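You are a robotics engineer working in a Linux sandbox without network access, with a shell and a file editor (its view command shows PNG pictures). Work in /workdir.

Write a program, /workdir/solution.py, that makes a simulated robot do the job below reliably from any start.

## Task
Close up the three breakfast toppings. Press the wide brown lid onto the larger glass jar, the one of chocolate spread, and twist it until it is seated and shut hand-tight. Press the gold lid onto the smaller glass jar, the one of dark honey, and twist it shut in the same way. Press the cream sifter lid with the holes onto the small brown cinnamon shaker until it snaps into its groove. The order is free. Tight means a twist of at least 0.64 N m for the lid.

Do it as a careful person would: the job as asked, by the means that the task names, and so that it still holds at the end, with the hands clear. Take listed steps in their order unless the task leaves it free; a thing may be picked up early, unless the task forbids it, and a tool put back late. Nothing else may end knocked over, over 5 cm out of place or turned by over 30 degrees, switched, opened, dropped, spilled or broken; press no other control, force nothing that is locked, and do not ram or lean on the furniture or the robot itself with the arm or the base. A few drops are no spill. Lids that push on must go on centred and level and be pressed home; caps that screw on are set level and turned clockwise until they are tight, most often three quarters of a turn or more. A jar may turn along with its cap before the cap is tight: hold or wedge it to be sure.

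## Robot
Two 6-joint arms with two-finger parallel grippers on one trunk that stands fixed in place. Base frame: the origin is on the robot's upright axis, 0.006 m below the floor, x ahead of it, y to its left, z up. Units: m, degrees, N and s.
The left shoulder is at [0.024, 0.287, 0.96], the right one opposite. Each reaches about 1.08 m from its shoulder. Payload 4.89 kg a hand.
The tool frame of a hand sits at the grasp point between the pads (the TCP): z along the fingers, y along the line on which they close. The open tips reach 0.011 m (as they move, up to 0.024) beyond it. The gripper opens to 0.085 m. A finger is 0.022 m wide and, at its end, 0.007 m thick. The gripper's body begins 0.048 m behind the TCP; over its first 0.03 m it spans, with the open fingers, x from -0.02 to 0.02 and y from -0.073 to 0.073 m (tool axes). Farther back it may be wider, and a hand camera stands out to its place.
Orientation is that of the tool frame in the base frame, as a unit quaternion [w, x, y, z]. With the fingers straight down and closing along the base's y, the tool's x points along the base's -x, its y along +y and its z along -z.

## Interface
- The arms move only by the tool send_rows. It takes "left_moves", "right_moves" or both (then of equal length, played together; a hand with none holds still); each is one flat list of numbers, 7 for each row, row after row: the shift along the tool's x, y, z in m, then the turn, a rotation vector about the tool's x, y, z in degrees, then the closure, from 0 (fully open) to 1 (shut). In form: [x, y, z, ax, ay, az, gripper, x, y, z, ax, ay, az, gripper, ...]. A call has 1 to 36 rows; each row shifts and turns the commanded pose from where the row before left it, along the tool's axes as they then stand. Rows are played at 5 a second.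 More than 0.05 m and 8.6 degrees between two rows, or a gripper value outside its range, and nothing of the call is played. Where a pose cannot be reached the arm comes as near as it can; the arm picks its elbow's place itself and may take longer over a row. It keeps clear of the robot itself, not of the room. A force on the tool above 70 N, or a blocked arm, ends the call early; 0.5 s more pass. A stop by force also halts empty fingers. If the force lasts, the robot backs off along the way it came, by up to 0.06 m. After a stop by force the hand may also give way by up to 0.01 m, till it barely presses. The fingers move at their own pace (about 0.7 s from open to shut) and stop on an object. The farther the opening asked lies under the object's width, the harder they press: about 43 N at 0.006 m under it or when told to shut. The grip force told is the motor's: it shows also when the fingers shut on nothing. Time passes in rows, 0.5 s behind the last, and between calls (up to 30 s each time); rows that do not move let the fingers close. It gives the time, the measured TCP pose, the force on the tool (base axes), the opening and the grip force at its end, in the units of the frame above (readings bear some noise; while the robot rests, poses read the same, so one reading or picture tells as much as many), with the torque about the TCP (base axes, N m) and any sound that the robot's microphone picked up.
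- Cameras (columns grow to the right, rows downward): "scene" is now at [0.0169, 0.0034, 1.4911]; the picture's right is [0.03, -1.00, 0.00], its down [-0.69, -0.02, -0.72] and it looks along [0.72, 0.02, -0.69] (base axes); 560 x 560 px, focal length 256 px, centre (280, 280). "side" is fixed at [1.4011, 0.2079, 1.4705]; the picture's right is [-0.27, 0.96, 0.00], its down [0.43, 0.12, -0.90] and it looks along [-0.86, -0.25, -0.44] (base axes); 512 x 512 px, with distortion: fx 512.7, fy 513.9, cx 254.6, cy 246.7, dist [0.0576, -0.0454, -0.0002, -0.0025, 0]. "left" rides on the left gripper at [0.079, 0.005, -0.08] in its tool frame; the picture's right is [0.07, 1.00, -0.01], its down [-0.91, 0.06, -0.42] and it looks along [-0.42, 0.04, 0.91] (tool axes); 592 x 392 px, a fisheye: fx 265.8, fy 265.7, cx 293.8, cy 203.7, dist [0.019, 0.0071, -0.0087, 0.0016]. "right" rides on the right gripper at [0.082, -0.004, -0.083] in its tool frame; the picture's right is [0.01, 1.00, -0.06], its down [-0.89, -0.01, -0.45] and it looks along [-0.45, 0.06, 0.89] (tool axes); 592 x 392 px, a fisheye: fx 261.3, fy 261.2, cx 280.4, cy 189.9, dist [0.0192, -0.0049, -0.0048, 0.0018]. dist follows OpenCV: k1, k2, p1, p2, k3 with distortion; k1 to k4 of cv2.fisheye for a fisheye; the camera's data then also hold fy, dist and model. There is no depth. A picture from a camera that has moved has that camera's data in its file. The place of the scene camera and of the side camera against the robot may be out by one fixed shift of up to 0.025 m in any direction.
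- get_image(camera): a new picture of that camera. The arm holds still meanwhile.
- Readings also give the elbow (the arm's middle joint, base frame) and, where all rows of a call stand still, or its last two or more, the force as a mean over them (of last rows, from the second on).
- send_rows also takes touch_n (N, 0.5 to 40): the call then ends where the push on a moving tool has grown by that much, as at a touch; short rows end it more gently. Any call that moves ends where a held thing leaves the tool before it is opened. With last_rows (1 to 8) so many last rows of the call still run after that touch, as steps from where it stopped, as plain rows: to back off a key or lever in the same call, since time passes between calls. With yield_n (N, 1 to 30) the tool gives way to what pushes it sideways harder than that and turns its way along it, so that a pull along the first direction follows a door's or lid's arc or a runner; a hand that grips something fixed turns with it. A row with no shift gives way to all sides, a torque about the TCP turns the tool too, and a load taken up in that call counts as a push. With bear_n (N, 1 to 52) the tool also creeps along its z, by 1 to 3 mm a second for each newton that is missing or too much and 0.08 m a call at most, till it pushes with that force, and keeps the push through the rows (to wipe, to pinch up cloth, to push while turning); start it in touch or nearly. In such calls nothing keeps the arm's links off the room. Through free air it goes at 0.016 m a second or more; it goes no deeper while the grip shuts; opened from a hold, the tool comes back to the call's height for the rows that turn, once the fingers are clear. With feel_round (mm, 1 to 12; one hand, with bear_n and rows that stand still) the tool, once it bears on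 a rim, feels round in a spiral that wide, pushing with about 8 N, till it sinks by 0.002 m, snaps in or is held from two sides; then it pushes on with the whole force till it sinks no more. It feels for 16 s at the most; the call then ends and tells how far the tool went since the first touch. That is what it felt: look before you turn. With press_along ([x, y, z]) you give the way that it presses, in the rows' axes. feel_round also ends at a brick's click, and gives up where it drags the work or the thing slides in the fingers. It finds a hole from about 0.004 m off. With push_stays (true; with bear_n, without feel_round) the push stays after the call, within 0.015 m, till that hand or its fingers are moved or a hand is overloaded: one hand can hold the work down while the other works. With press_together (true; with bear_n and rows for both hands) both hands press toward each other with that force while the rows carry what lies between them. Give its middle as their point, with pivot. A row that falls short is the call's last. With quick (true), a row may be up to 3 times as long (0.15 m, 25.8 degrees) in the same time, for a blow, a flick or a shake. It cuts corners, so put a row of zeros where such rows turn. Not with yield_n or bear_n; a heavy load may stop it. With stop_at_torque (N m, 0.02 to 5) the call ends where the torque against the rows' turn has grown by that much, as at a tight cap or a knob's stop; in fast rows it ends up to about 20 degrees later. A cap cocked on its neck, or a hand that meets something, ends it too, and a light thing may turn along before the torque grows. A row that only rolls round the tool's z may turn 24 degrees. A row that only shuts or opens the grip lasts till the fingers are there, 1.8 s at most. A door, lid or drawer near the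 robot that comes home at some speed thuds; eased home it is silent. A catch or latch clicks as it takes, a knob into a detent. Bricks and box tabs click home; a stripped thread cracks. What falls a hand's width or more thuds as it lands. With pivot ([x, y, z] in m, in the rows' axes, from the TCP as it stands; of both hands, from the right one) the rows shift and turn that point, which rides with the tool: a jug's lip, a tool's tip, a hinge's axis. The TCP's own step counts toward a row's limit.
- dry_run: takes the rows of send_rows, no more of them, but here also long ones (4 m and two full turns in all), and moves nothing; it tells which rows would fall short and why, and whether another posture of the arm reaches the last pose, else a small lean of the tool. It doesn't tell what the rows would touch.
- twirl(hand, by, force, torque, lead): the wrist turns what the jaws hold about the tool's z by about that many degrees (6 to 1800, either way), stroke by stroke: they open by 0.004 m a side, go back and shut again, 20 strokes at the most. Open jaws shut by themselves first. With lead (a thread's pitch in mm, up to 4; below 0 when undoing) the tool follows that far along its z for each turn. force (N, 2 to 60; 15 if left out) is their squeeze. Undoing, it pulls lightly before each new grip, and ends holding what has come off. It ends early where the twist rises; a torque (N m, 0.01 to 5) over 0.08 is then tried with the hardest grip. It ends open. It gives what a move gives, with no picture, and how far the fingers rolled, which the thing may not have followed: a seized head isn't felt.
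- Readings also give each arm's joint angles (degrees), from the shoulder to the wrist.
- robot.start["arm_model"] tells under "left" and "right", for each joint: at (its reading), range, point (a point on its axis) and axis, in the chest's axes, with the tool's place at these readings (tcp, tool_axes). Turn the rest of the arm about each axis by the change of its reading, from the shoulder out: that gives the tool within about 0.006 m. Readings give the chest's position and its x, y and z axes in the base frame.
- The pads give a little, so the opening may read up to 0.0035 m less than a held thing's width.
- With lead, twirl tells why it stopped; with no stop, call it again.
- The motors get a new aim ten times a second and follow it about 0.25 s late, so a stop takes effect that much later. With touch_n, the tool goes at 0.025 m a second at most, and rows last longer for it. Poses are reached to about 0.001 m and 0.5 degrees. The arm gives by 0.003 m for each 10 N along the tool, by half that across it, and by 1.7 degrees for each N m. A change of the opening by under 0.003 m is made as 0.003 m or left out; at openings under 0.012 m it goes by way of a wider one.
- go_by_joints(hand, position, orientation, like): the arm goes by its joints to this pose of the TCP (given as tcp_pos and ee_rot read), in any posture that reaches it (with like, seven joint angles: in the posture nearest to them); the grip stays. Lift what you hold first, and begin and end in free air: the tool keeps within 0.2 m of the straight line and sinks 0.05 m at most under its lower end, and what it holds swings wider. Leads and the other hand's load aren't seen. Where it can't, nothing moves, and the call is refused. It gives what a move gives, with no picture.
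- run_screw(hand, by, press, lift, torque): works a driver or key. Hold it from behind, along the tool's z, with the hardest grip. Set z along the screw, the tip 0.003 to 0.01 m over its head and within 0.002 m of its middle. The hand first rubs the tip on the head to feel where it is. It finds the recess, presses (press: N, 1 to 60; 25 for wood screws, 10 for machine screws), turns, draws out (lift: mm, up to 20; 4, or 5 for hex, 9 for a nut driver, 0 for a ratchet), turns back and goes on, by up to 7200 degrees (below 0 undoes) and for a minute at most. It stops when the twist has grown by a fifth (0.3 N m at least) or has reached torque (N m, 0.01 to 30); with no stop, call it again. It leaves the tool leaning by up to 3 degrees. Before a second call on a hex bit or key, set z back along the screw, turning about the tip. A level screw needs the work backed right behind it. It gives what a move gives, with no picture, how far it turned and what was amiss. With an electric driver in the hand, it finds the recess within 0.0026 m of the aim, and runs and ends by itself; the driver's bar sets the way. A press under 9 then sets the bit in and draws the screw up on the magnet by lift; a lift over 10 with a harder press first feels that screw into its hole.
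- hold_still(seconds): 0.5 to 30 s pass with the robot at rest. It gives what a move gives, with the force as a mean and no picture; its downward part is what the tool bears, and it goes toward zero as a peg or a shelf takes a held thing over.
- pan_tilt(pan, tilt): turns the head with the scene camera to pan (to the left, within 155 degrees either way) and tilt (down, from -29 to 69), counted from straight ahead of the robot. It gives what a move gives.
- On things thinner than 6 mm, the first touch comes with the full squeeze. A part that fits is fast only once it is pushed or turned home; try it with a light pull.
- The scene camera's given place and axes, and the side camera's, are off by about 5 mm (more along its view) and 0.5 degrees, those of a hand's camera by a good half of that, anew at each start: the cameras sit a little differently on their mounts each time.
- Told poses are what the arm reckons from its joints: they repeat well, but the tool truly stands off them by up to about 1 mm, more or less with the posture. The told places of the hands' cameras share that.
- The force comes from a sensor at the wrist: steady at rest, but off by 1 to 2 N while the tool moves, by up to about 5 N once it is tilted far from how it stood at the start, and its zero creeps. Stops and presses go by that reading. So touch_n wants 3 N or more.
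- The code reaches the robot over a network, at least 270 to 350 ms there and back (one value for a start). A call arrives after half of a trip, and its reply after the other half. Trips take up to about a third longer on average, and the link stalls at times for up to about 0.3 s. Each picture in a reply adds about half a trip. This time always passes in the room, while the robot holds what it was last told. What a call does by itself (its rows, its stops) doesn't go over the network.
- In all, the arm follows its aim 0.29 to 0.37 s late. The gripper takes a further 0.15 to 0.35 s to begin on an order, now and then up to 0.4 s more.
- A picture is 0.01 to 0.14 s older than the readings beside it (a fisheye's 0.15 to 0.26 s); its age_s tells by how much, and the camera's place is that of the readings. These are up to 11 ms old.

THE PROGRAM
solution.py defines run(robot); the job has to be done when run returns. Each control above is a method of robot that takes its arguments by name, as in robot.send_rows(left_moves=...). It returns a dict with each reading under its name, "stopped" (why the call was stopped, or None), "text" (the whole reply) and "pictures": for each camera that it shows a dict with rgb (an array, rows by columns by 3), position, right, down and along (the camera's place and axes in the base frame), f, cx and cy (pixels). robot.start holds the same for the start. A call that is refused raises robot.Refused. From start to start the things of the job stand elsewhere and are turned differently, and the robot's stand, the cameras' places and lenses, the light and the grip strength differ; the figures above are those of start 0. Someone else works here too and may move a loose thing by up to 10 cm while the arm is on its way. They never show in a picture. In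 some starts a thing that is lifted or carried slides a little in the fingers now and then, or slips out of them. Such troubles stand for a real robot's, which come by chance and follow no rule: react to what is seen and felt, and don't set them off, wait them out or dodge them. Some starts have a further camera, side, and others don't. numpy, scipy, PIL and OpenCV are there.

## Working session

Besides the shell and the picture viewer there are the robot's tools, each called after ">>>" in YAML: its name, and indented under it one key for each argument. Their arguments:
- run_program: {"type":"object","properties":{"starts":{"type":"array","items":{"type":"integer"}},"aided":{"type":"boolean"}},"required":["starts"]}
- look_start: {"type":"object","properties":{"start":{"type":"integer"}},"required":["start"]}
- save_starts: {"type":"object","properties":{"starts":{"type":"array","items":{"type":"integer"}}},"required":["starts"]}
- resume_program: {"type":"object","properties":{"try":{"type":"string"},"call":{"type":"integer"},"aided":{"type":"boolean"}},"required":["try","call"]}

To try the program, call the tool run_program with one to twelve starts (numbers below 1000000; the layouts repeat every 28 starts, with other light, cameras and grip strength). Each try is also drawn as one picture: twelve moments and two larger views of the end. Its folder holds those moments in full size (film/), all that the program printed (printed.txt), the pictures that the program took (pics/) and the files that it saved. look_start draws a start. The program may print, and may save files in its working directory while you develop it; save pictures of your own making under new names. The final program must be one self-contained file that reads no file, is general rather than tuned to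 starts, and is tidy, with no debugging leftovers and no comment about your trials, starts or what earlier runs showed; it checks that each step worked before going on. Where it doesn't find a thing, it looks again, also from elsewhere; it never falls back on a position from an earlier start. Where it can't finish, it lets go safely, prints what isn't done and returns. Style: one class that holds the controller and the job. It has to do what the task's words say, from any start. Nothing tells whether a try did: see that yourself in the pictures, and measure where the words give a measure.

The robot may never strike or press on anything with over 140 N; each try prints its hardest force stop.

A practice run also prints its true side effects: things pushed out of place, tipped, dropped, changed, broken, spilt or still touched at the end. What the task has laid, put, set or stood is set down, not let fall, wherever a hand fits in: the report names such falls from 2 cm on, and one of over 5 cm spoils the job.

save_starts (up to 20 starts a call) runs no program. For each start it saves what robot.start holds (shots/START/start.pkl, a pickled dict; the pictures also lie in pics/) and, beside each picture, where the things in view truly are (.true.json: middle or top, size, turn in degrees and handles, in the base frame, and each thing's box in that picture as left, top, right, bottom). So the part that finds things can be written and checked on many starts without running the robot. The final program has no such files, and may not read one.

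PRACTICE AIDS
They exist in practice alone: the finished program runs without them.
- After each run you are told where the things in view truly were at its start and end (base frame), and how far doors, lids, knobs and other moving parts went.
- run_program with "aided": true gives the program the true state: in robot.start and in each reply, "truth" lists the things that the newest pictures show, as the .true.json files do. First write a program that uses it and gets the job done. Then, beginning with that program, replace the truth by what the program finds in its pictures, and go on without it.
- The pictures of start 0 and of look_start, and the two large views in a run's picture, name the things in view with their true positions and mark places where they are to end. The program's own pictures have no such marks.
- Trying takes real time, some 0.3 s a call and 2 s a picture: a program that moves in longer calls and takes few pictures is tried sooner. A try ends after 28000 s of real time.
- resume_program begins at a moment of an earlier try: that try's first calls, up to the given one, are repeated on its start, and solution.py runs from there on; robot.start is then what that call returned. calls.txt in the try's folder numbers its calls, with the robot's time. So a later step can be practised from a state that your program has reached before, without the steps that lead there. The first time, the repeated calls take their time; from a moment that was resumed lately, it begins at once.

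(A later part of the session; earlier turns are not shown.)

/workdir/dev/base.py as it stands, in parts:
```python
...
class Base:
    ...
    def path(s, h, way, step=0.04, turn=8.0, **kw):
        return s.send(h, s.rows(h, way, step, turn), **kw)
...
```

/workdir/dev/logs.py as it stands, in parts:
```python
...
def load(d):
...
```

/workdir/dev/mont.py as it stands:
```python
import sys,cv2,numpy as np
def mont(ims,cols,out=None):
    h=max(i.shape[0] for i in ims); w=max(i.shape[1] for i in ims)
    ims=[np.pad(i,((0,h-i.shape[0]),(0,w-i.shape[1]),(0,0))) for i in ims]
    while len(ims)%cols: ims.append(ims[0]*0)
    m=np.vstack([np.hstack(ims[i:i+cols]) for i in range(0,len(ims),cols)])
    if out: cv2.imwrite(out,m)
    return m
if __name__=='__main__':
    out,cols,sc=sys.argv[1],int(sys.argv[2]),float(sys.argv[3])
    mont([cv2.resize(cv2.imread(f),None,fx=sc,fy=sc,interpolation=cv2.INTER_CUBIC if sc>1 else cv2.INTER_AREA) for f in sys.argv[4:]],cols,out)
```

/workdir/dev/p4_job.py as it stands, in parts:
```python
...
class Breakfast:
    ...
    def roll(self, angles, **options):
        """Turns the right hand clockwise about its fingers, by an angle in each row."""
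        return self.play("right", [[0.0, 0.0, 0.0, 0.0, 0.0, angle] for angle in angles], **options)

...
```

>>> run_program:
  starts: [8089,12116,1008,2019,74,70]

```text
start 8089: the program ran to its end; ended at 848 s after 362 calls; force stops 0; side effects: none; picture: runs/031_start8089/film.png
truly, at the start (base frame, m): cinnamon shaker middle [0.498, 0.149, 0.938], turned -61.0 degrees; choc spread jar middle [0.71, -0.111, 0.969], turned 18.0 degrees; honey jar middle [0.826, -0.034, 0.962], turned -105.0 degrees; sifter lid middle [0.487, 0.268, 0.922], turned 0.0 degrees; half-cup measure middle [0.621, 0.207, 0.931], turned -167.0 degrees; eggshell middle [0.654, 0.304, 0.927], turned 58.0 degrees; glass measuring jug middle [0.56, 0.432, 0.962], turned -13.0 degrees; eggshell middle [0.657, 0.356, 0.936], turned -2.0 degrees; breakfast bowl middle [0.488, 0.002, 0.948], turned 40.0 degrees; quarter-cup measure middle [0.651, 0.081, 0.926], turned 143.0 degrees; small plastic cup middle [0.715, 0.117, 0.933], turned 50.0 degrees; spoon middle [0.525, -0.132, 0.922], turned 21.0 degrees; lid middle [0.541, -0.318, 0.924], turned -4.0 degrees; blue-rimmed ramekin middle [0.796, 0.184, 0.945], turned 51.0 degrees; canister lid middle [0.706, 0.53, 1.049], turned -41.0 degrees; oats canister middle [0.706, 0.53, 0.973], turned -41.0 degrees
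truly, at the end (base frame, m): cinnamon shaker middle [0.498, 0.148, 0.938], turned -61.0 degrees; choc spread jar middle [0.71, -0.11, 0.969], turned 15.0 degrees; honey jar middle [0.827, -0.036, 0.962], turned -106.0 degrees; glass measuring jug middle [0.56, 0.432, 0.962], turned -13.0 degrees; canister lid middle [0.706, 0.53, 1.049], turned -41.0 degrees; eggshell middle [0.657, 0.356, 0.936], turned -2.0 degrees; eggshell middle [0.654, 0.304, 0.927], turned 58.0 degrees; oats canister middle [0.706, 0.53, 0.973], turned -41.0 degrees; half-cup measure middle [0.621, 0.207, 0.931], turned -167.0 degrees; sifter lid middle [0.498, 0.148, 0.964], turned -1.0 degrees; kitchen scale middle [0.54, -0.784, 0.923], turned -91.0 degrees; apple middle [0.844, -0.606, 0.946], turned 19.0 degrees; kitchen scale tare button middle [0.453, -0.838, 0.933], slid to -0.0 (shut 0.0, open 0.002); blue-rimmed ramekin middle [0.796, 0.184, 0.945], turned 51.0 degrees; small plastic cup middle [0.715, 0.117, 0.933], turned 50.0 degrees; spoon middle [0.525, -0.132, 0.922], turned 21.0 degrees
truly, parts that move: top utensil unit drawer slides from 0 (shut) to 445 (open) mm: 0 at the start, 0 to 0 on the way, 0 at the end; kitchen scale tare button slides from 0 (shut) to 2 (open) mm: -0 at the start, -0 to -0 on the way, -0 at the end; pantry cupboard drawer slides from 0 (shut) to 445 (open) mm: 0 at the start, 0 to 0 on the way, 0 at the end
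|picked sif 120 0.89 |d 0.2 tt|f 25.0 |f 40.0 |end 3.6 |carry r cho 8 g76.8 g76.8 z-0 |picked bro 160 0.68 Setback: the right hand fell short: stopped in row 7 (right hand): the held thing left the tool; the commanded pose is now the measured one.
|picked bro -70 0.68 |d -0.2 ttt|pressed 13.2 |290:1.28 |carry r cho 8 g72.5 g72.5 z1 |carry r cho 9 g72.0 g72.0 z1 |carry r hon 15 g69.1 g69.1 z0 |picked gol -70 0.78 |d 7.3 |pressed 7.3 |272:1.22 |carry r hon 15 g58.8 g58.8 z1 |carry r cho 9 g72.5 g72.5 z-0

start 12116: the program ran to its end; ended at 687 s after 304 calls; force stops 0; side effects: none; picture: runs/031_start12116/film.png
truly, at the start (base frame, m): cinnamon shaker middle [0.469, 0.302, 0.938], turned 7.0 degrees; choc spread jar middle [0.755, -0.063, 0.97], turned 115.0 degrees; honey jar middle [0.773, 0.07, 0.963], turned -25.0 degrees; lid middle [0.551, -0.128, 0.925], turned 5.0 degrees; breakfast bowl middle [0.468, 0.129, 0.949], turned 0.0 degrees; spoon middle [0.591, 0.003, 0.923], turned 26.0 degrees; sifter lid middle [0.519, 0.377, 0.923], turned 5.0 degrees; glass measuring jug middle [0.44, 0.478, 0.962], turned 9.0 degrees; lid middle [0.734, -0.169, 0.922], turned 11.0 degrees; half-cup measure middle [0.623, 0.335, 0.931], turned -138.0 degrees; eggshell middle [0.589, 0.422, 0.928], turned -8.0 degrees; quarter-cup measure middle [0.653, 0.169, 0.927], turned 116.0 degrees
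truly, at the end (base frame, m): cinnamon shaker middle [0.47, 0.302, 0.938], turned 5.0 degrees; choc spread jar middle [0.757, -0.068, 0.97], turned 113.0 degrees; honey jar middle [0.769, 0.069, 0.963], turned -18.0 degrees; sifter lid middle [0.47, 0.302, 0.965], turned 7.0 degrees; canister lid middle [0.634, 0.604, 1.05], turned 29.0 degrees; glass measuring jug middle [0.44, 0.478, 0.962], turned 9.0 degrees; eggshell middle [0.589, 0.422, 0.928], turned -8.0 degrees; eggshell middle [0.602, 0.479, 0.936], turned 6.0 degrees; half-cup measure middle [0.623, 0.335, 0.932], turned -138.0 degrees; kitchen scale middle [0.646, -0.666, 0.924], turned -83.0 degrees; kitchen scale tare button middle [0.568, -0.731, 0.934], slid to -0.0 (shut 0.0, open 0.002); oats canister middle [0.634, 0.604, 0.974], turned 29.0 degrees; small plastic cup middle [0.701, 0.273, 0.933], turned 48.0 degrees; blue-rimmed ramekin middle [0.754, 0.405, 0.946], turned 28.0 degrees; breakfast bowl middle [0.468, 0.129, 0.949], turned 0.0 degrees; quarter-cup measure middle [0.653, 0.169, 0.927], turned 116.0 degrees
truly, parts that move: kitchen scale tare button slides from 0 (shut) to 2 (open) mm: -0 at the start, -0 to -0 on the way, -0 at the end; pantry cupboard drawer slides from 0 (shut) to 445 (open) mm: 0 at the start, 0 to 0 on the way, 0 at the end; top utensil unit drawer slides from 0 (shut) to 445 (open) mm: 0 at the start, 0 to 0 on the way, 0 at the end
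|picked sif 10 0.57 |d 0.1 t|f 25.0 |f 40.0 |f 52.0 |end 5.1 |picked bro 170 0.65 |d 13.7 |pressed 13.9 |271:0.89 |274:1.25 |carry r cho 11 g71.6 g71.6 z1 |carry r hon 21 g69.2 g69.2 z-0 |picked gol 10 0.73 |slid 8 9 |slid 8 9 |d 7.6 |slid 9 9 |pressed 7.3 |274:1.24 |carry r hon 20 g59.2 g56.4 z18 |carry r cho 11 g72.0 g72.4 z17

start 1008: the program ran to its end; ended at 742 s after 326 calls; force stops 0; side effects: none; picture: runs/031_start1008/film.png
truly, at the start (base frame, m): cinnamon shaker middle [0.513, 0.22, 0.939], turned 12.0 degrees; choc spread jar middle [0.908, -0.032, 0.971], turned 110.0 degrees; honey jar middle [0.774, 0.035, 0.964], turned -3.0 degrees; sifter lid middle [0.497, 0.317, 0.923], turned -3.0 degrees; glass measuring jug middle [0.502, 0.475, 0.963], turned 1.0 degrees; eggshell middle [0.639, 0.373, 0.929], turned 24.0 degrees; quarter-cup measure middle [0.635, 0.198, 0.927], turned 129.0 degrees; breakfast bowl middle [0.515, 0.046, 0.949], turned 36.0 degrees; half-cup measure middle [0.7, 0.308, 0.932], turned -150.0 degrees; eggshell middle [0.668, 0.437, 0.937], turned 1.0 degrees; small plastic cup middle [0.731, 0.202, 0.934], turned -16.0 degrees; canister lid middle [0.742, 0.521, 1.05], turned 42.0 degrees; blue-rimmed ramekin middle [0.812, 0.245, 0.947], turned 35.0 degrees; oats canister middle [0.742, 0.521, 0.975], turned 42.0 degrees; spoon middle [0.618, -0.064, 0.924], turned 13.0 degrees
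truly, at the end (base frame, m): cinnamon shaker middle [0.512, 0.22, 0.939], turned 12.0 degrees; choc spread jar middle [0.908, -0.036, 0.971], turned 110.0 degrees; honey jar middle [0.779, 0.037, 0.964], turned -4.0 degrees; glass measuring jug middle [0.502, 0.475, 0.963], turned 1.0 degrees; canister lid middle [0.742, 0.521, 1.05], turned 42.0 degrees; eggshell middle [0.639, 0.373, 0.929], turned 24.0 degrees; eggshell middle [0.668, 0.437, 0.937], turned 1.0 degrees; sifter lid middle [0.512, 0.22, 0.965], turned -3.0 degrees; kitchen scale middle [0.623, -0.709, 0.925], turned -88.0 degrees; half-cup measure middle [0.7, 0.308, 0.932], turned -150.0 degrees; oats canister middle [0.742, 0.521, 0.975], turned 42.0 degrees; kitchen scale tare button middle [0.539, -0.767, 0.935], slid to -0.0 (shut 0.0, open 0.002); quarter-cup measure middle [0.635, 0.198, 0.927], turned 129.0 degrees; small plastic cup middle [0.731, 0.202, 0.934], turned -16.0 degrees; apple middle [0.878, -0.532, 0.949], turned 41.0 degrees; blue-rimmed ramekin middle [0.812, 0.245, 0.947], turned 35.0 degrees
truly, parts that move: kitchen scale tare button slides from 0 (shut) to 2 (open) mm: -0 at the start, -0 to -0 on the way, -0 at the end; pantry cupboard drawer slides from 0 (shut) to 445 (open) mm: 0 at the start, 0 to 0 on the way, 0 at the end; top utensil unit drawer slides from 0 (shut) to 445 (open) mm: 0 at the start, 0 to 0 on the way, 0 at the end
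|picked sif 120 0.92 |d 0.0 t|f 25.0 |f 40.0 |end 3.8 |carry r hon 17 g67.2 g67.2 z1 |picked gol -70 0.78 |d 7.4 |pressed 7.4 |274:1.23 |carry r hon 17 g58.8 g56.4 z18 Setback: the honey jar is no longer where it was.
|carry r hon 3 g58.8 g58.8 z0 |carry r cho 12 g76.4 g76.4 z0 |picked bro 170 0.69 |d 13.4 |pressed 13.4 |270:1.23 |carry r cho 12 g73.2 g73.2 z1

start 2019: the program ran to its end; ended at 538 s after 237 calls; force stops 0; side effects: none; picture: runs/031_start2019/film.png
truly, at the start (base frame, m): cinnamon shaker middle [0.469, 0.183, 0.933], turned -27.0 degrees; choc spread jar middle [0.445, -0.241, 0.964], turned -29.0 degrees; honey jar middle [0.673, -0.241, 0.957], turned -35.0 degrees; breakfast bowl middle [0.468, 0.005, 0.943], turned -58.0 degrees; spoon middle [0.553, -0.081, 0.918], turned 37.0 degrees; lid middle [0.559, -0.309, 0.919], turned 0.0 degrees; quarter-cup measure middle [0.603, 0.106, 0.921], turned -180.0 degrees; sifter lid middle [0.518, 0.268, 0.917], turned -9.0 degrees; half-cup measure middle [0.637, 0.211, 0.926], turned -162.0 degrees; small plastic cup middle [0.718, 0.102, 0.928], turned -13.0 degrees
truly, at the end (base frame, m): cinnamon shaker middle [0.469, 0.182, 0.933], turned -27.0 degrees; choc spread jar middle [0.445, -0.242, 0.964], turned -30.0 degrees; honey jar middle [0.672, -0.242, 0.957], turned -34.0 degrees; glass measuring jug middle [0.533, 0.419, 0.957], turned -44.0 degrees; canister lid middle [0.771, 0.489, 1.044], turned -5.0 degrees; lid middle [0.445, -0.242, 1.013], turned 91.0 degrees; eggshell middle [0.67, 0.354, 0.931], turned -6.0 degrees; eggshell middle [0.621, 0.311, 0.923], turned 32.0 degrees; apple middle [0.758, -0.564, 0.94], turned -11.0 degrees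; lid middle [0.672, -0.242, 1.002], turned 90.0 degrees; kitchen scale middle [0.486, -0.745, 0.918], turned -77.0 degrees; sifter lid middle [0.469, 0.182, 0.959], turned -9.0 degrees; oats canister middle [0.771, 0.489, 0.968], turned -5.0 degrees; half-cup measure middle [0.637, 0.211, 0.926], turned -162.0 degrees; blue-rimmed ramekin middle [0.792, 0.253, 0.941], turned -1.0 degrees; kitchen scale tare button middle [0.415, -0.819, 0.928], slid to -0.0 (shut 0.0, open 0.002)
truly, parts that move: kitchen scale tare button slides from 0 (shut) to 2 (open) mm: -0 at the start, -0 to -0 on the way, -0 at the end; pantry cupboard drawer slides from 0 (shut) to 445 (open) mm: 0 at the start, 0 to 0 on the way, 0 at the end; top utensil unit drawer slides from 0 (shut) to 445 (open) mm: 0 at the start, 0 to 0 on the way, 0 at the end
|picked sif 40 0.79 |d 3.1 |f 25.0 |end 4.3 |picked gol -10 0.8 |d 7.6 |pressed 7.5 |272:1.22 |picked bro 10 0.59 |d 0.4 tt|pressed 13.6 |274:1.26

start 74: the program ran to its end; ended at 717 s after 324 calls; force stops 0; side effects: none; picture: runs/031_start74/film.png
truly, at the start (base frame, m): cinnamon shaker middle [0.477, 0.122, 0.94], turned -114.0 degrees; choc spread jar middle [0.824, -0.179, 0.972], turned 138.0 degrees; honey jar middle [0.732, -0.316, 0.965], turned -10.0 degrees; breakfast bowl middle [0.483, -0.043, 0.95], turned -52.0 degrees; sifter lid middle [0.585, 0.161, 0.924], turned -3.0 degrees; lid middle [0.5, -0.298, 0.927], turned -6.0 degrees; eggshell middle [0.631, 0.24, 0.93], turned -13.0 degrees; quarter-cup measure middle [0.672, -0.045, 0.928], turned 128.0 degrees; half-cup measure middle [0.691, 0.144, 0.933], turned -150.0 degrees; small plastic cup middle [0.746, 0.075, 0.935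], turned -36.0 degrees; spoon middle [0.557, -0.194, 0.925], turned 6.0 degrees; eggshell middle [0.684, 0.28, 0.938], turned -8.0 degrees; lid middle [0.623, -0.421, 0.924], turned -11.0 degrees; glass measuring jug middle [0.553, 0.378, 0.964], turned 24.0 degrees; canister lid middle [0.776, 0.354, 1.051], turned 25.0 degrees; blue-rimmed ramekin middle [0.836, 0.179, 0.948], turned 59.0 degrees
truly, at the end (base frame, m): cinnamon shaker middle [0.477, 0.121, 0.94], turned -114.0 degrees; choc spread jar middle [0.825, -0.183, 0.972], turned 140.0 degrees; honey jar middle [0.736, -0.315, 0.965], turned -8.0 degrees; glass measuring jug middle [0.553, 0.378, 0.964], turned 24.0 degrees; canister lid middle [0.776, 0.354, 1.051], turned 25.0 degrees; lid middle [0.736, -0.315, 1.009], turned 75.0 degrees; eggshell middle [0.684, 0.28, 0.938], turned -8.0 degrees; eggshell middle [0.631, 0.24, 0.93], turned -13.0 degrees; oats canister middle [0.776, 0.354, 0.976], turned 25.0 degrees; sifter lid middle [0.477, 0.121, 0.967], turned -3.0 degrees; spoon middle [0.557, -0.194, 0.925], turned 6.0 degrees; half-cup measure middle [0.691, 0.144, 0.933], turned -150.0 degrees; apple middle [0.783, -0.726, 0.951], turned -24.0 degrees; kitchen scale middle [0.46, -0.845, 0.926], turned -97.0 degrees
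truly, parts that move: top utensil unit drawer slides from 0 (shut) to 445 (open) mm: 0 at the start, 0 to 0 on the way, 0 at the end; pantry cupboard drawer slides from 0 (shut) to 445 (open) mm: 0 at the start, 0 to 0 on the way, 0 at the end
|picked sif 10 0.88 |d 3.0 |f 25.0 |end 3.9 |carry r cho 19 g77.2 g77.2 z-0 |picked bro 160 0.63 |d -0.0 tt|pressed 13.2 |269:1.31 |carry r cho 19 g73.2 g73.2 z0 |carry r hon 4 g68.4 g63.2 z16 Setback: the honey jar is no longer where it was.
|picked gol -10 0.74 |d 7.7 |pressed 7.7 |274:1.13 |carry r hon 3 g59.2 g59.2 z0

start 70: the program ran to its end; ended at 707 s after 296 calls; force stops 0; side effects: none; picture: runs/031_start70/film.png
truly, at the start (base frame, m): cinnamon shaker middle [0.52, 0.17, 0.931], turned 110.0 degrees; choc spread jar middle [0.756, -0.182, 0.963], turned 151.0 degrees; honey jar middle [0.853, 0.013, 0.956], turned -159.0 degrees; breakfast bowl middle [0.535, 0.026, 0.942], turned 28.0 degrees; sifter lid middle [0.554, 0.257, 0.916], turned -2.0 degrees; quarter-cup measure middle [0.676, 0.099, 0.92], turned 143.0 degrees; half-cup measure middle [0.669, 0.228, 0.924], turned -141.0 degrees; glass measuring jug middle [0.579, 0.425, 0.955], turned -16.0 degrees; small plastic cup middle [0.737, 0.153, 0.926], turned -25.0 degrees; eggshell middle [0.684, 0.375, 0.93], turned -3.0 degrees; eggshell middle [0.707, 0.34, 0.922], turned -25.0 degrees; lid middle [0.556, -0.306, 0.918], turned 3.0 degrees; spoon middle [0.568, -0.152, 0.916], turned -10.0 degrees
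truly, at the end (base frame, m): cinnamon shaker middle [0.519, 0.169, 0.931], turned 110.0 degrees; choc spread jar middle [0.762, -0.181, 0.963], turned 150.0 degrees; honey jar middle [0.853, 0.011, 0.956], turned -159.0 degrees; glass measuring jug middle [0.579, 0.425, 0.955], turned -16.0 degrees; canister lid middle [0.791, 0.469, 1.043], turned -20.0 degrees; eggshell middle [0.684, 0.375, 0.93], turned -3.0 degrees; eggshell middle [0.707, 0.34, 0.922], turned -25.0 degrees; sifter lid middle [0.519, 0.169, 0.958], turned -2.0 degrees; half-cup measure middle [0.669, 0.228, 0.924], turned -141.0 degrees; kitchen scale middle [0.56, -0.765, 0.917], turned -92.0 degrees; oats canister middle [0.791, 0.469, 0.967], turned -20.0 degrees; kitchen scale tare button middle [0.473, -0.818, 0.927], slid to -0.0 (shut 0.0, open 0.002); apple middle [0.865, -0.588, 0.943], turned 18.0 degrees; small plastic cup middle [0.737, 0.153, 0.926], turned -25.0 degrees; lid middle [0.762, -0.181, 1.012], turned 93.0 degrees; spoon middle [0.568, -0.152, 0.916], turned -10.0 degrees
truly, parts that move: kitchen scale tare button slides from 0 (shut) to 2 (open) mm: -0 at the start, -0 to -0 on the way, -0 at the end; pantry cupboard drawer slides from 0 (shut) to 445 (open) mm: 0 at the start, 0 to 0 on the way, 0 at the end; top utensil unit drawer slides from 0 (shut) to 445 (open) mm: 0 at the start, 0 to 0 on the way, 0 at the end
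|picked sif 50 0.71 |d 3.2 |f 25.0 |end 3.9 |picked bro -70 0.64 |d 13.6 |pressed 13.6 |274:1.36 |carry r cho 8 g73.1 g73.6 z17 |carry r hon 19 g68.1 g67.2 z3 |picked gol 160 0.73 |d 7.8 |pressed 7.8 |255:0.21 |276:1.21 |carry r hon 19 g59.1 g59.1 z0 |carry r cho 8 g73.1 g73.1 z1
```

```bash
cd /workdir/dev && cat p9_log.py tail.py pics.py allpics.py logs.py; ls ../runs/031_start74 ../runs/031_start74/pics | head -30
```

```text
import pickle, traceback
_run = run
class Logged:
    def __init__(s, robot):
        s._r = robot; s.start = robot.start; s.Refused = robot.Refused; s.log = []; s.note('start', {}, robot.start)
    def note(s, name, kw, r):
        import sys
        f = sys._getframe(2); st = []; job = None
        while f:
            o = f.f_locals.get('self')
            if type(o).__name__ == 'Breakfast':
                job = o
                if f.f_code.co_name not in ('call', 'play', 'run'): st.append(f.f_code.co_name)
            f = f.f_back
        e = dict(name=name, kw=kw, where=st[::-1], read={k: v for k, v in r.items() if k not in ('pictures', 'text')},
                 pics={c: {k: v for k, v in p.items() if k != 'rgb'} for c, p in r.get('pictures', {}).items()})
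        if job and name == 'get_image': e.update(level=job.level, mounts=dict(job.mounts), places={t.name: t.place for t in job.things})
        s.log.append(e)
    def __getattr__(s, name):
        def call(**kw):
            r = getattr(s._r, name)(**kw); s.note(name, kw, r); return r
        return call
def run(robot):
    L = Logged(robot)
    try: _run(L)
    except Exception: print(traceback.format_exc()[-700:])
    finally: pickle.dump(L.log, open('log.pkl', 'wb'))
from logs import *
L=load(glob.glob('../runs/'+sys.argv[1])[0]); a,b=int(sys.argv[2]),int(sys.argv[3]); names=sys.argv[4:]
for e in L[a:b or None]:
    r=e['read']; T=truth(e)
    if e['name']=='get_image': print(e['i'],'look',e['where'][-2],os.path.basename(e.get('file',''))); continue
    h='left' if 'left_moves' in e['kw'] or e['kw'].get('hand')=='left' else 'right'
    R=Rotation.from_quat(np.roll(r[h+'_ee_rot'],-1)).as_matrix()
    c=lambda v,k=1,d=0:','.join(f'{x*k:.{d}f}' for x in v)
    print(e['i'],'/'.join(w for w in e['where'][-2:]),h[0].upper(),c(r[h+'_tcp_pos'],1000,1),'h%.0f'%swing_and_heading(R)[1],'F',c(r[h+'_wrist_force']),'M',c(r[h+'_moment'],1,2),'g%.1f'%(r[h+'_finger_gap']*1000),(r['stopped'] or '')[:30],r.get('heard',''),' '.join(f"{n}:{c(T[n]['centre'],1000)} y{T[n]['yaw']:.0f} t{T[n]['tilt']}" for n in names if n in T))
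from logs import *
L=load(glob.glob('../runs/'+sys.argv[1])[0])
G=[e for e in L[int(sys.argv[2]):int(sys.argv[3])] if e['name']=='get_image' and (len(sys.argv)<5 or e['where'][-2] in sys.argv[4:])]
a=[cv2.putText(cv2.imread(e['file']),f"{e['i']} {e['where'][-2]}",(5,20),0,0.6,(0,255,255),2) for e in G][:12]; a+=[a[0]*0]*(-len(a)%3)
cv2.imwrite('/tmp/a.png',np.vstack([np.hstack(a[i:i+3]) for i in range(0,len(a),3)]))
import glob,cv2,sys,os
from mont import mont
fs=[f for f in sorted(glob.glob('../runs/'+sys.argv[1]+'/pics/*.png')) if not os.path.basename(f).startswith('000')][int(sys.argv[2]):int(sys.argv[3])]
mont([cv2.putText(cv2.resize(cv2.imread(f),(200,132),interpolation=cv2.INTER_AREA),os.path.basename(f)[:5],(2,14),0,.5,(0,255,255),2) for f in fs],8,sys.argv[4])
import pickle,glob,os,sys,json
from p4_job import *
from mont import mont
from PIL import Image
np.set_printoptions(precision=4,suppress=True,linewidth=200)
NAMES={'choc spread jar':'choc','honey jar':'honey','cinnamon shaker':'shaker','sifter lid':'sifter'}
def tname(t):
    if t['name']=='lid': return 'brown' if max(t['size'])>0.067 else 'gold'
    return NAMES.get(t['name'],t['name'])
def truth(e): return {tname(t):t for t in e['read'].get('truth') or []}
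def bgr(a): return np.clip(a[...,::-1],0,255).astype('u1').copy()
def load(d):
    L=pickle.load(open(d+'/log.pkl','rb'))
    files=[f for f in sorted(glob.glob(d+'/pics/*.png')) if not os.path.basename(f).startswith('000')]
    G=[e for e in L if e['name']=='get_image']
    files=files[len(files)-len(G):] if len(files)>=len(G) else files
    for e,f in zip(G,files): e['file']=f
    last=None
    for i,e in enumerate(L):
        e['i']=i
        if 'left_tcp_pos' in e['read']: last=e['read']
        e['last']=last
    return L
def view(e):
    h=e['kw']['camera']; r=e['last']; p=dict(e['pics'][h]); p['rgb']=np.array(Image.open(e['file']).convert('RGB'))
    v=make_view(h,p,np.array(r[h+'_tcp_pos']),Rotation.from_quat(np.roll(r[h+'_ee_rot'],-1)).as_matrix(),r[h+'_finger_gap'])
    correct_view(v,e['mounts'][h]); add_tint(v,e['level']); return v
../runs/031_start74:
calls.txt
film
film.png
log.pkl
pics
printed.txt
solution.py

../runs/031_start74/pics:
000_left.json
000_left.png
000_right.json
000_right.png
000_scene.json
000_scene.png
000_side.json
000_side.png
002_right.json
002_right.png
004_right.json
004_right.png
007_right.json
007_right.png
011_left.json
011_left.png
014_left.json
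014_left.png
016_left.json
016_left.png
```

```bash
cd /workdir/dev && cat > carries.py <<'E'
from logs import *
for d in sys.argv[1:]:
  for dd in sorted(glob.glob('../runs/'+d)):
    if not os.path.exists(dd+'/log.pkl'): continue
    L=load(dd)
    C=[];cur=None
    for e in L:
        if 'carry_jar' in e['where'] and 'bring_in' not in e['where'] and 'travel' not in e['where'] and e['name']!='get_image':
            if 'shut' in e['where']: cur=[]; C.append(cur)
            if cur is not None: cur.append(e)
            if 'open' in e['where']: cur=None
    for c in C:
        s=os.path.basename(dd)+' %d '%c[0]['i']
        z0=None
        for e in c:
            r=e['read']; h='left' if 'left_moves' in e['kw'] else 'right'
            R=Rotation.from_quat(np.roll(r[h+'_ee_rot'],-1)).as_matrix()
            if z0 is None: z0=r[h+'_tcp_pos'][2]; s+='lean%.0f '%np.degrees(np.arccos(-R[2,2]))
            s+='| %s z%.1f Fz%.1f g%.1f %s'%(e['where'][-1][:2] if e['where'][-1]!='stay' else e['where'][-2][:2],1000*(r[h+'_tcp_pos'][2]-z0),r[h+'_wrist_force'][2],r[h+'_finger_gap']*1000,r.get('heard','') or '')
        print(s)
E
python carries.py '031_*'
```

```text
031_start1008 88 lean35 | sh z0.0 Fz2.5 g67.2 | mo z13.9 Fz-5.6 g67.2 | mo z14.0 Fz-5.1 g67.2 | fe z0.2 Fz-3.4 g67.2 | op z0.3 Fz-0.7 g84.8 
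031_start1008 181 lean35 | sh z0.0 Fz1.8 g58.8 | mo z14.1 Fz-5.2 g58.8 | mo z18.3 Fz1.7 g56.4 | fe z18.3 Fz-0.4 g56.4 | op z18.4 Fz-1.1 g85.2 
031_start1008 203 lean35 | sh z0.0 Fz-0.7 g58.8 | mo z15.0 Fz-5.5 g58.8 | mo z14.8 Fz-5.0 g58.8 | fe z0.6 Fz-3.5 g58.8 | op z0.7 Fz-1.3 g85.2 
031_start1008 223 lean35 | sh z0.0 Fz-0.3 g76.4 | mo z14.5 Fz-6.0 g76.4 | mo z15.1 Fz-5.5 g76.4 | fe z0.1 Fz-3.6 g76.4 | op z0.2 Fz-1.1 g85.2 
031_start1008 316 lean35 | sh z0.0 Fz1.8 g73.2 | mo z12.0 Fz-5.7 g73.2 | mo z14.2 Fz-5.8 g73.2 | fe z-0.1 Fz-3.4 g73.2 | op z0.0 Fz-1.4 g85.2 
031_start12116 178 lean35 | sh z0.0 Fz1.2 g71.6 | mo z14.4 Fz-4.3 g71.6 | mo z14.4 Fz-3.9 g71.6 | fe z0.1 Fz-1.8 g71.6 | op z0.2 Fz0.4 g85.2 
031_start12116 190 lean35 | sh z0.0 Fz0.6 g69.2 | mo z14.5 Fz-3.7 g69.2 | mo z14.1 Fz-4.0 g69.2 | fe z-0.1 Fz-1.9 g69.2 | op z0.0 Fz0.1 g85.2 
031_start12116 278 lean35 | sh z0.0 Fz1.0 g59.2 | mo z14.6 Fz-4.5 g59.2 | mo z17.2 Fz4.6 g56.4 | fe z17.4 Fz1.5 g56.4 | op z17.4 Fz0.5 g85.2 
031_start12116 294 lean35 | sh z0.0 Fz0.5 g72.0 | mo z14.9 Fz-4.6 g72.0 | mo z17.8 Fz2.8 g72.4 | fe z17.8 Fz-2.0 g72.4 | op z18.0 Fz0.4 g85.2 
031_start70 164 lean35 | sh z0.0 Fz1.1 g73.1 | mo z14.1 Fz-4.2 g73.1 | mo z16.6 Fz2.8 g73.6 | fe z16.7 Fz-1.0 g73.6 | op z16.8 Fz0.1 g84.9 
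031_start70 176 lean20 | sh z0.0 Fz2.0 g68.1 | mo z15.7 Fz-4.1 g68.1 | mo z16.2 Fz-3.3 g67.2 | fe z4.1 Fz-1.9 g67.2 | op z4.1 Fz0.0 g84.9 
031_start70 270 lean35 | sh z0.0 Fz1.5 g59.1 | mo z15.1 Fz-3.7 g59.1 | mo z14.6 Fz-3.3 g59.1 | fe z0.1 Fz-0.7 g59.1 | op z0.1 Fz1.1 g85.1 
031_start70 286 lean35 | sh z0.0 Fz3.1 g73.1 | mo z13.1 Fz-3.8 g73.1 | mo z14.5 Fz-3.8 g73.1 | fe z0.1 Fz-1.6 g73.1 | op z0.1 Fz0.4 g85.1 
031_start74 83 lean35 | sh z0.0 Fz1.8 g77.2 | mo z15.9 Fz-2.7 g77.2 | mo z15.8 Fz-2.5 g77.2 | fe z0.3 Fz-2.0 g77.2 | op z0.3 Fz1.4 g85.2 
031_start74 185 lean35 | sh z0.0 Fz1.7 g73.2 | mo z14.9 Fz-3.4 g73.2 | mo z15.9 Fz-3.2 g73.2 | fe z0.4 Fz-1.6 g73.2 | op z0.7 Fz1.6 g85.2 
031_start74 205 lean35 | sh z0.0 Fz2.4 g68.4 | mo z14.7 Fz-3.2 g67.6 | mo z15.5 Fz3.5 g63.2 | fe z15.5 Fz2.4 g63.2 | op z15.5 Fz1.3 g85.2 
031_start74 314 lean35 | sh z0.0 Fz1.7 g59.2 | mo z15.2 Fz-3.4 g59.2 | mo z14.6 Fz-2.0 g59.2 | fe z0.5 Fz-1.1 g59.2 | op z0.6 Fz1.3 g85.2 
031_start8089 88 lean35 | sh z0.0 Fz-0.5 g76.8 | mo z15.0 Fz-6.1 g76.8 | mo z14.0 Fz-5.7 g76.8 | fe z0.1 Fz-4.4 g76.8 | op z0.2 Fz-0.9 g85.2 
031_start8089 216 lean35 | sh z0.0 Fz1.3 g72.5 | mo z13.5 Fz-5.7 g72.5 | mo z15.0 Fz-5.7 g72.5 | fe z0.3 Fz-3.2 g72.5 | op z0.4 Fz-0.4 g85.2 
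031_start8089 236 lean35 | sh z0.0 Fz-0.8 g72.0 | mo z14.3 Fz-5.6 g72.0 | mo z14.8 Fz-5.5 g72.0 | fe z0.2 Fz-3.7 g72.0 | op z0.3 Fz-1.2 g85.2 
031_start8089 248 lean35 | sh z0.0 Fz-1.0 g69.1 | mo z13.8 Fz-4.7 g69.1 | mo z14.5 Fz-4.6 g69.1 | fe z0.1 Fz-3.1 g69.1 | op z0.1 Fz-0.7 g85.2 
031_start8089 336 lean35 | sh z0.0 Fz-0.8 g58.8 | mo z13.6 Fz-4.9 g58.8 | mo z14.0 Fz-5.0 g58.8 | fe z-0.1 Fz-3.5 g58.8 | op z-0.1 Fz-1.4 g85.2 
031_start8089 352 lean35 | sh z0.0 Fz-1.0 g72.5 | mo z14.8 Fz-5.3 g72.5 | mo z15.5 Fz-4.9 g72.5 | fe z0.0 Fz-3.6 g72.5 | op z0.1 Fz-1.0 g85.2 
```

```bash
cd /workdir/dev && python - <<'E'
from logs import *
ims=[]
for d,i0 in (('031_start74',205),('031_start1008',181),('031_start12116',278),('031_start70',164)):
    L=load('../runs/'+d)
    G=[e for e in L[i0-5:i0+9] if e['name']=='get_image'][-3:]
    for e in G: ims.append(cv2.putText(cv2.resize(cv2.imread(e['file']),(444,294)),f"{d[9:]} {e['i']} {e['where'][-3]}",(5,20),0,0.6,(0,255,255),2))
mont(ims,3,'/tmp/a.png')
E
python tail.py 031_start74 200 216; python tail.py 031_start1008 178 190
```

```text
200 look look 239_right.png
201 travel/move R 731.9,-316.5,1077.3 h160 F 2,-1,2 M 0.12,0.37,0.00 g85.2   
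202 look look 241_right.png
203 carry_jar/move R 732.0,-316.6,1048.1 h160 F 2,-0,1 M 0.07,0.33,-0.02 g85.2   
204 carry_jar/feel R 731.7,-316.0,983.4 h160 F 2,-0,2 M 0.14,0.39,-0.01 g85.2   
205 shut/stay R 731.6,-316.0,983.4 h160 F 2,-0,2 M 0.19,0.40,-0.03 g68.4   
206 carry_jar/move R 731.8,-316.3,998.1 h160 F 2,-1,-3 M 0.14,0.26,0.00 g67.6   
207 carry_jar/move R 701.5,-306.7,998.9 h160 F 2,-1,4 M 0.18,0.22,0.04 g63.2   
208 look look 248_right.png
209 carry_jar/feel R 701.3,-306.7,998.9 h160 F 2,-0,2 M 0.15,0.26,0.03 g63.2 stopped in row 3 (right hand):  
210 open/stay R 701.3,-306.7,998.9 h160 F 2,-1,1 M 0.17,0.28,0.04 g85.2   
211 rise/move R 701.6,-306.9,1076.8 h160 F 2,-0,1 M 0.10,0.30,-0.02 g85.2   
212 look look 252_right.png
213 open/stay R 701.6,-306.9,1076.6 h160 F 2,-0,1 M 0.11,0.34,-0.02 g85.2   
214 open/stay L 551.2,399.6,1217.5 h-175 F -2,2,1 M -0.06,0.10,-0.21 g85.2   
215 travel/move R 519.9,-499.1,1157.3 h135 F 1,0,-1 M -0.06,0.10,0.00 g85.2   
178 look look 215_right.png
179 carry_jar/move R 793.3,-125.8,1048.4 h160 F -2,-1,-1 M 0.13,-0.32,0.23 g85.2   
180 carry_jar/feel R 798.6,-126.1,1017.7 h160 F -2,-2,-1 M 0.13,-0.33,0.23 g85.2   
181 shut/stay R 798.4,-126.0,1017.9 h160 F -2,-2,2 M 0.11,-0.29,0.24 g58.8   
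182 carry_jar/move R 798.2,-127.8,1032.0 h160 F -2,-2,-5 M 0.12,-0.36,0.23 g58.8   
183 carry_jar/move R 778.2,32.7,1036.2 h160 F -2,-2,2 M 0.17,-0.39,0.26 g56.4   
184 look look 222_right.png
185 carry_jar/feel R 778.0,33.2,1036.2 h160 F -2,-2,-0 M 0.13,-0.49,0.25 g56.4 stopped in row 4 (right hand):  
186 open/stay R 778.3,33.0,1036.3 h160 F -2,-2,-1 M 0.12,-0.36,0.23 g85.2   
187 rise/move R 778.1,33.1,1075.5 h160 F -2,-2,-1 M 0.11,-0.37,0.21 g85.2   
188 look look 226_right.png
189 open/stay R 778.1,33.1,1075.5 h160 F -2,-1,-1 M 0.09,-0.35,0.18 g85.2   
```

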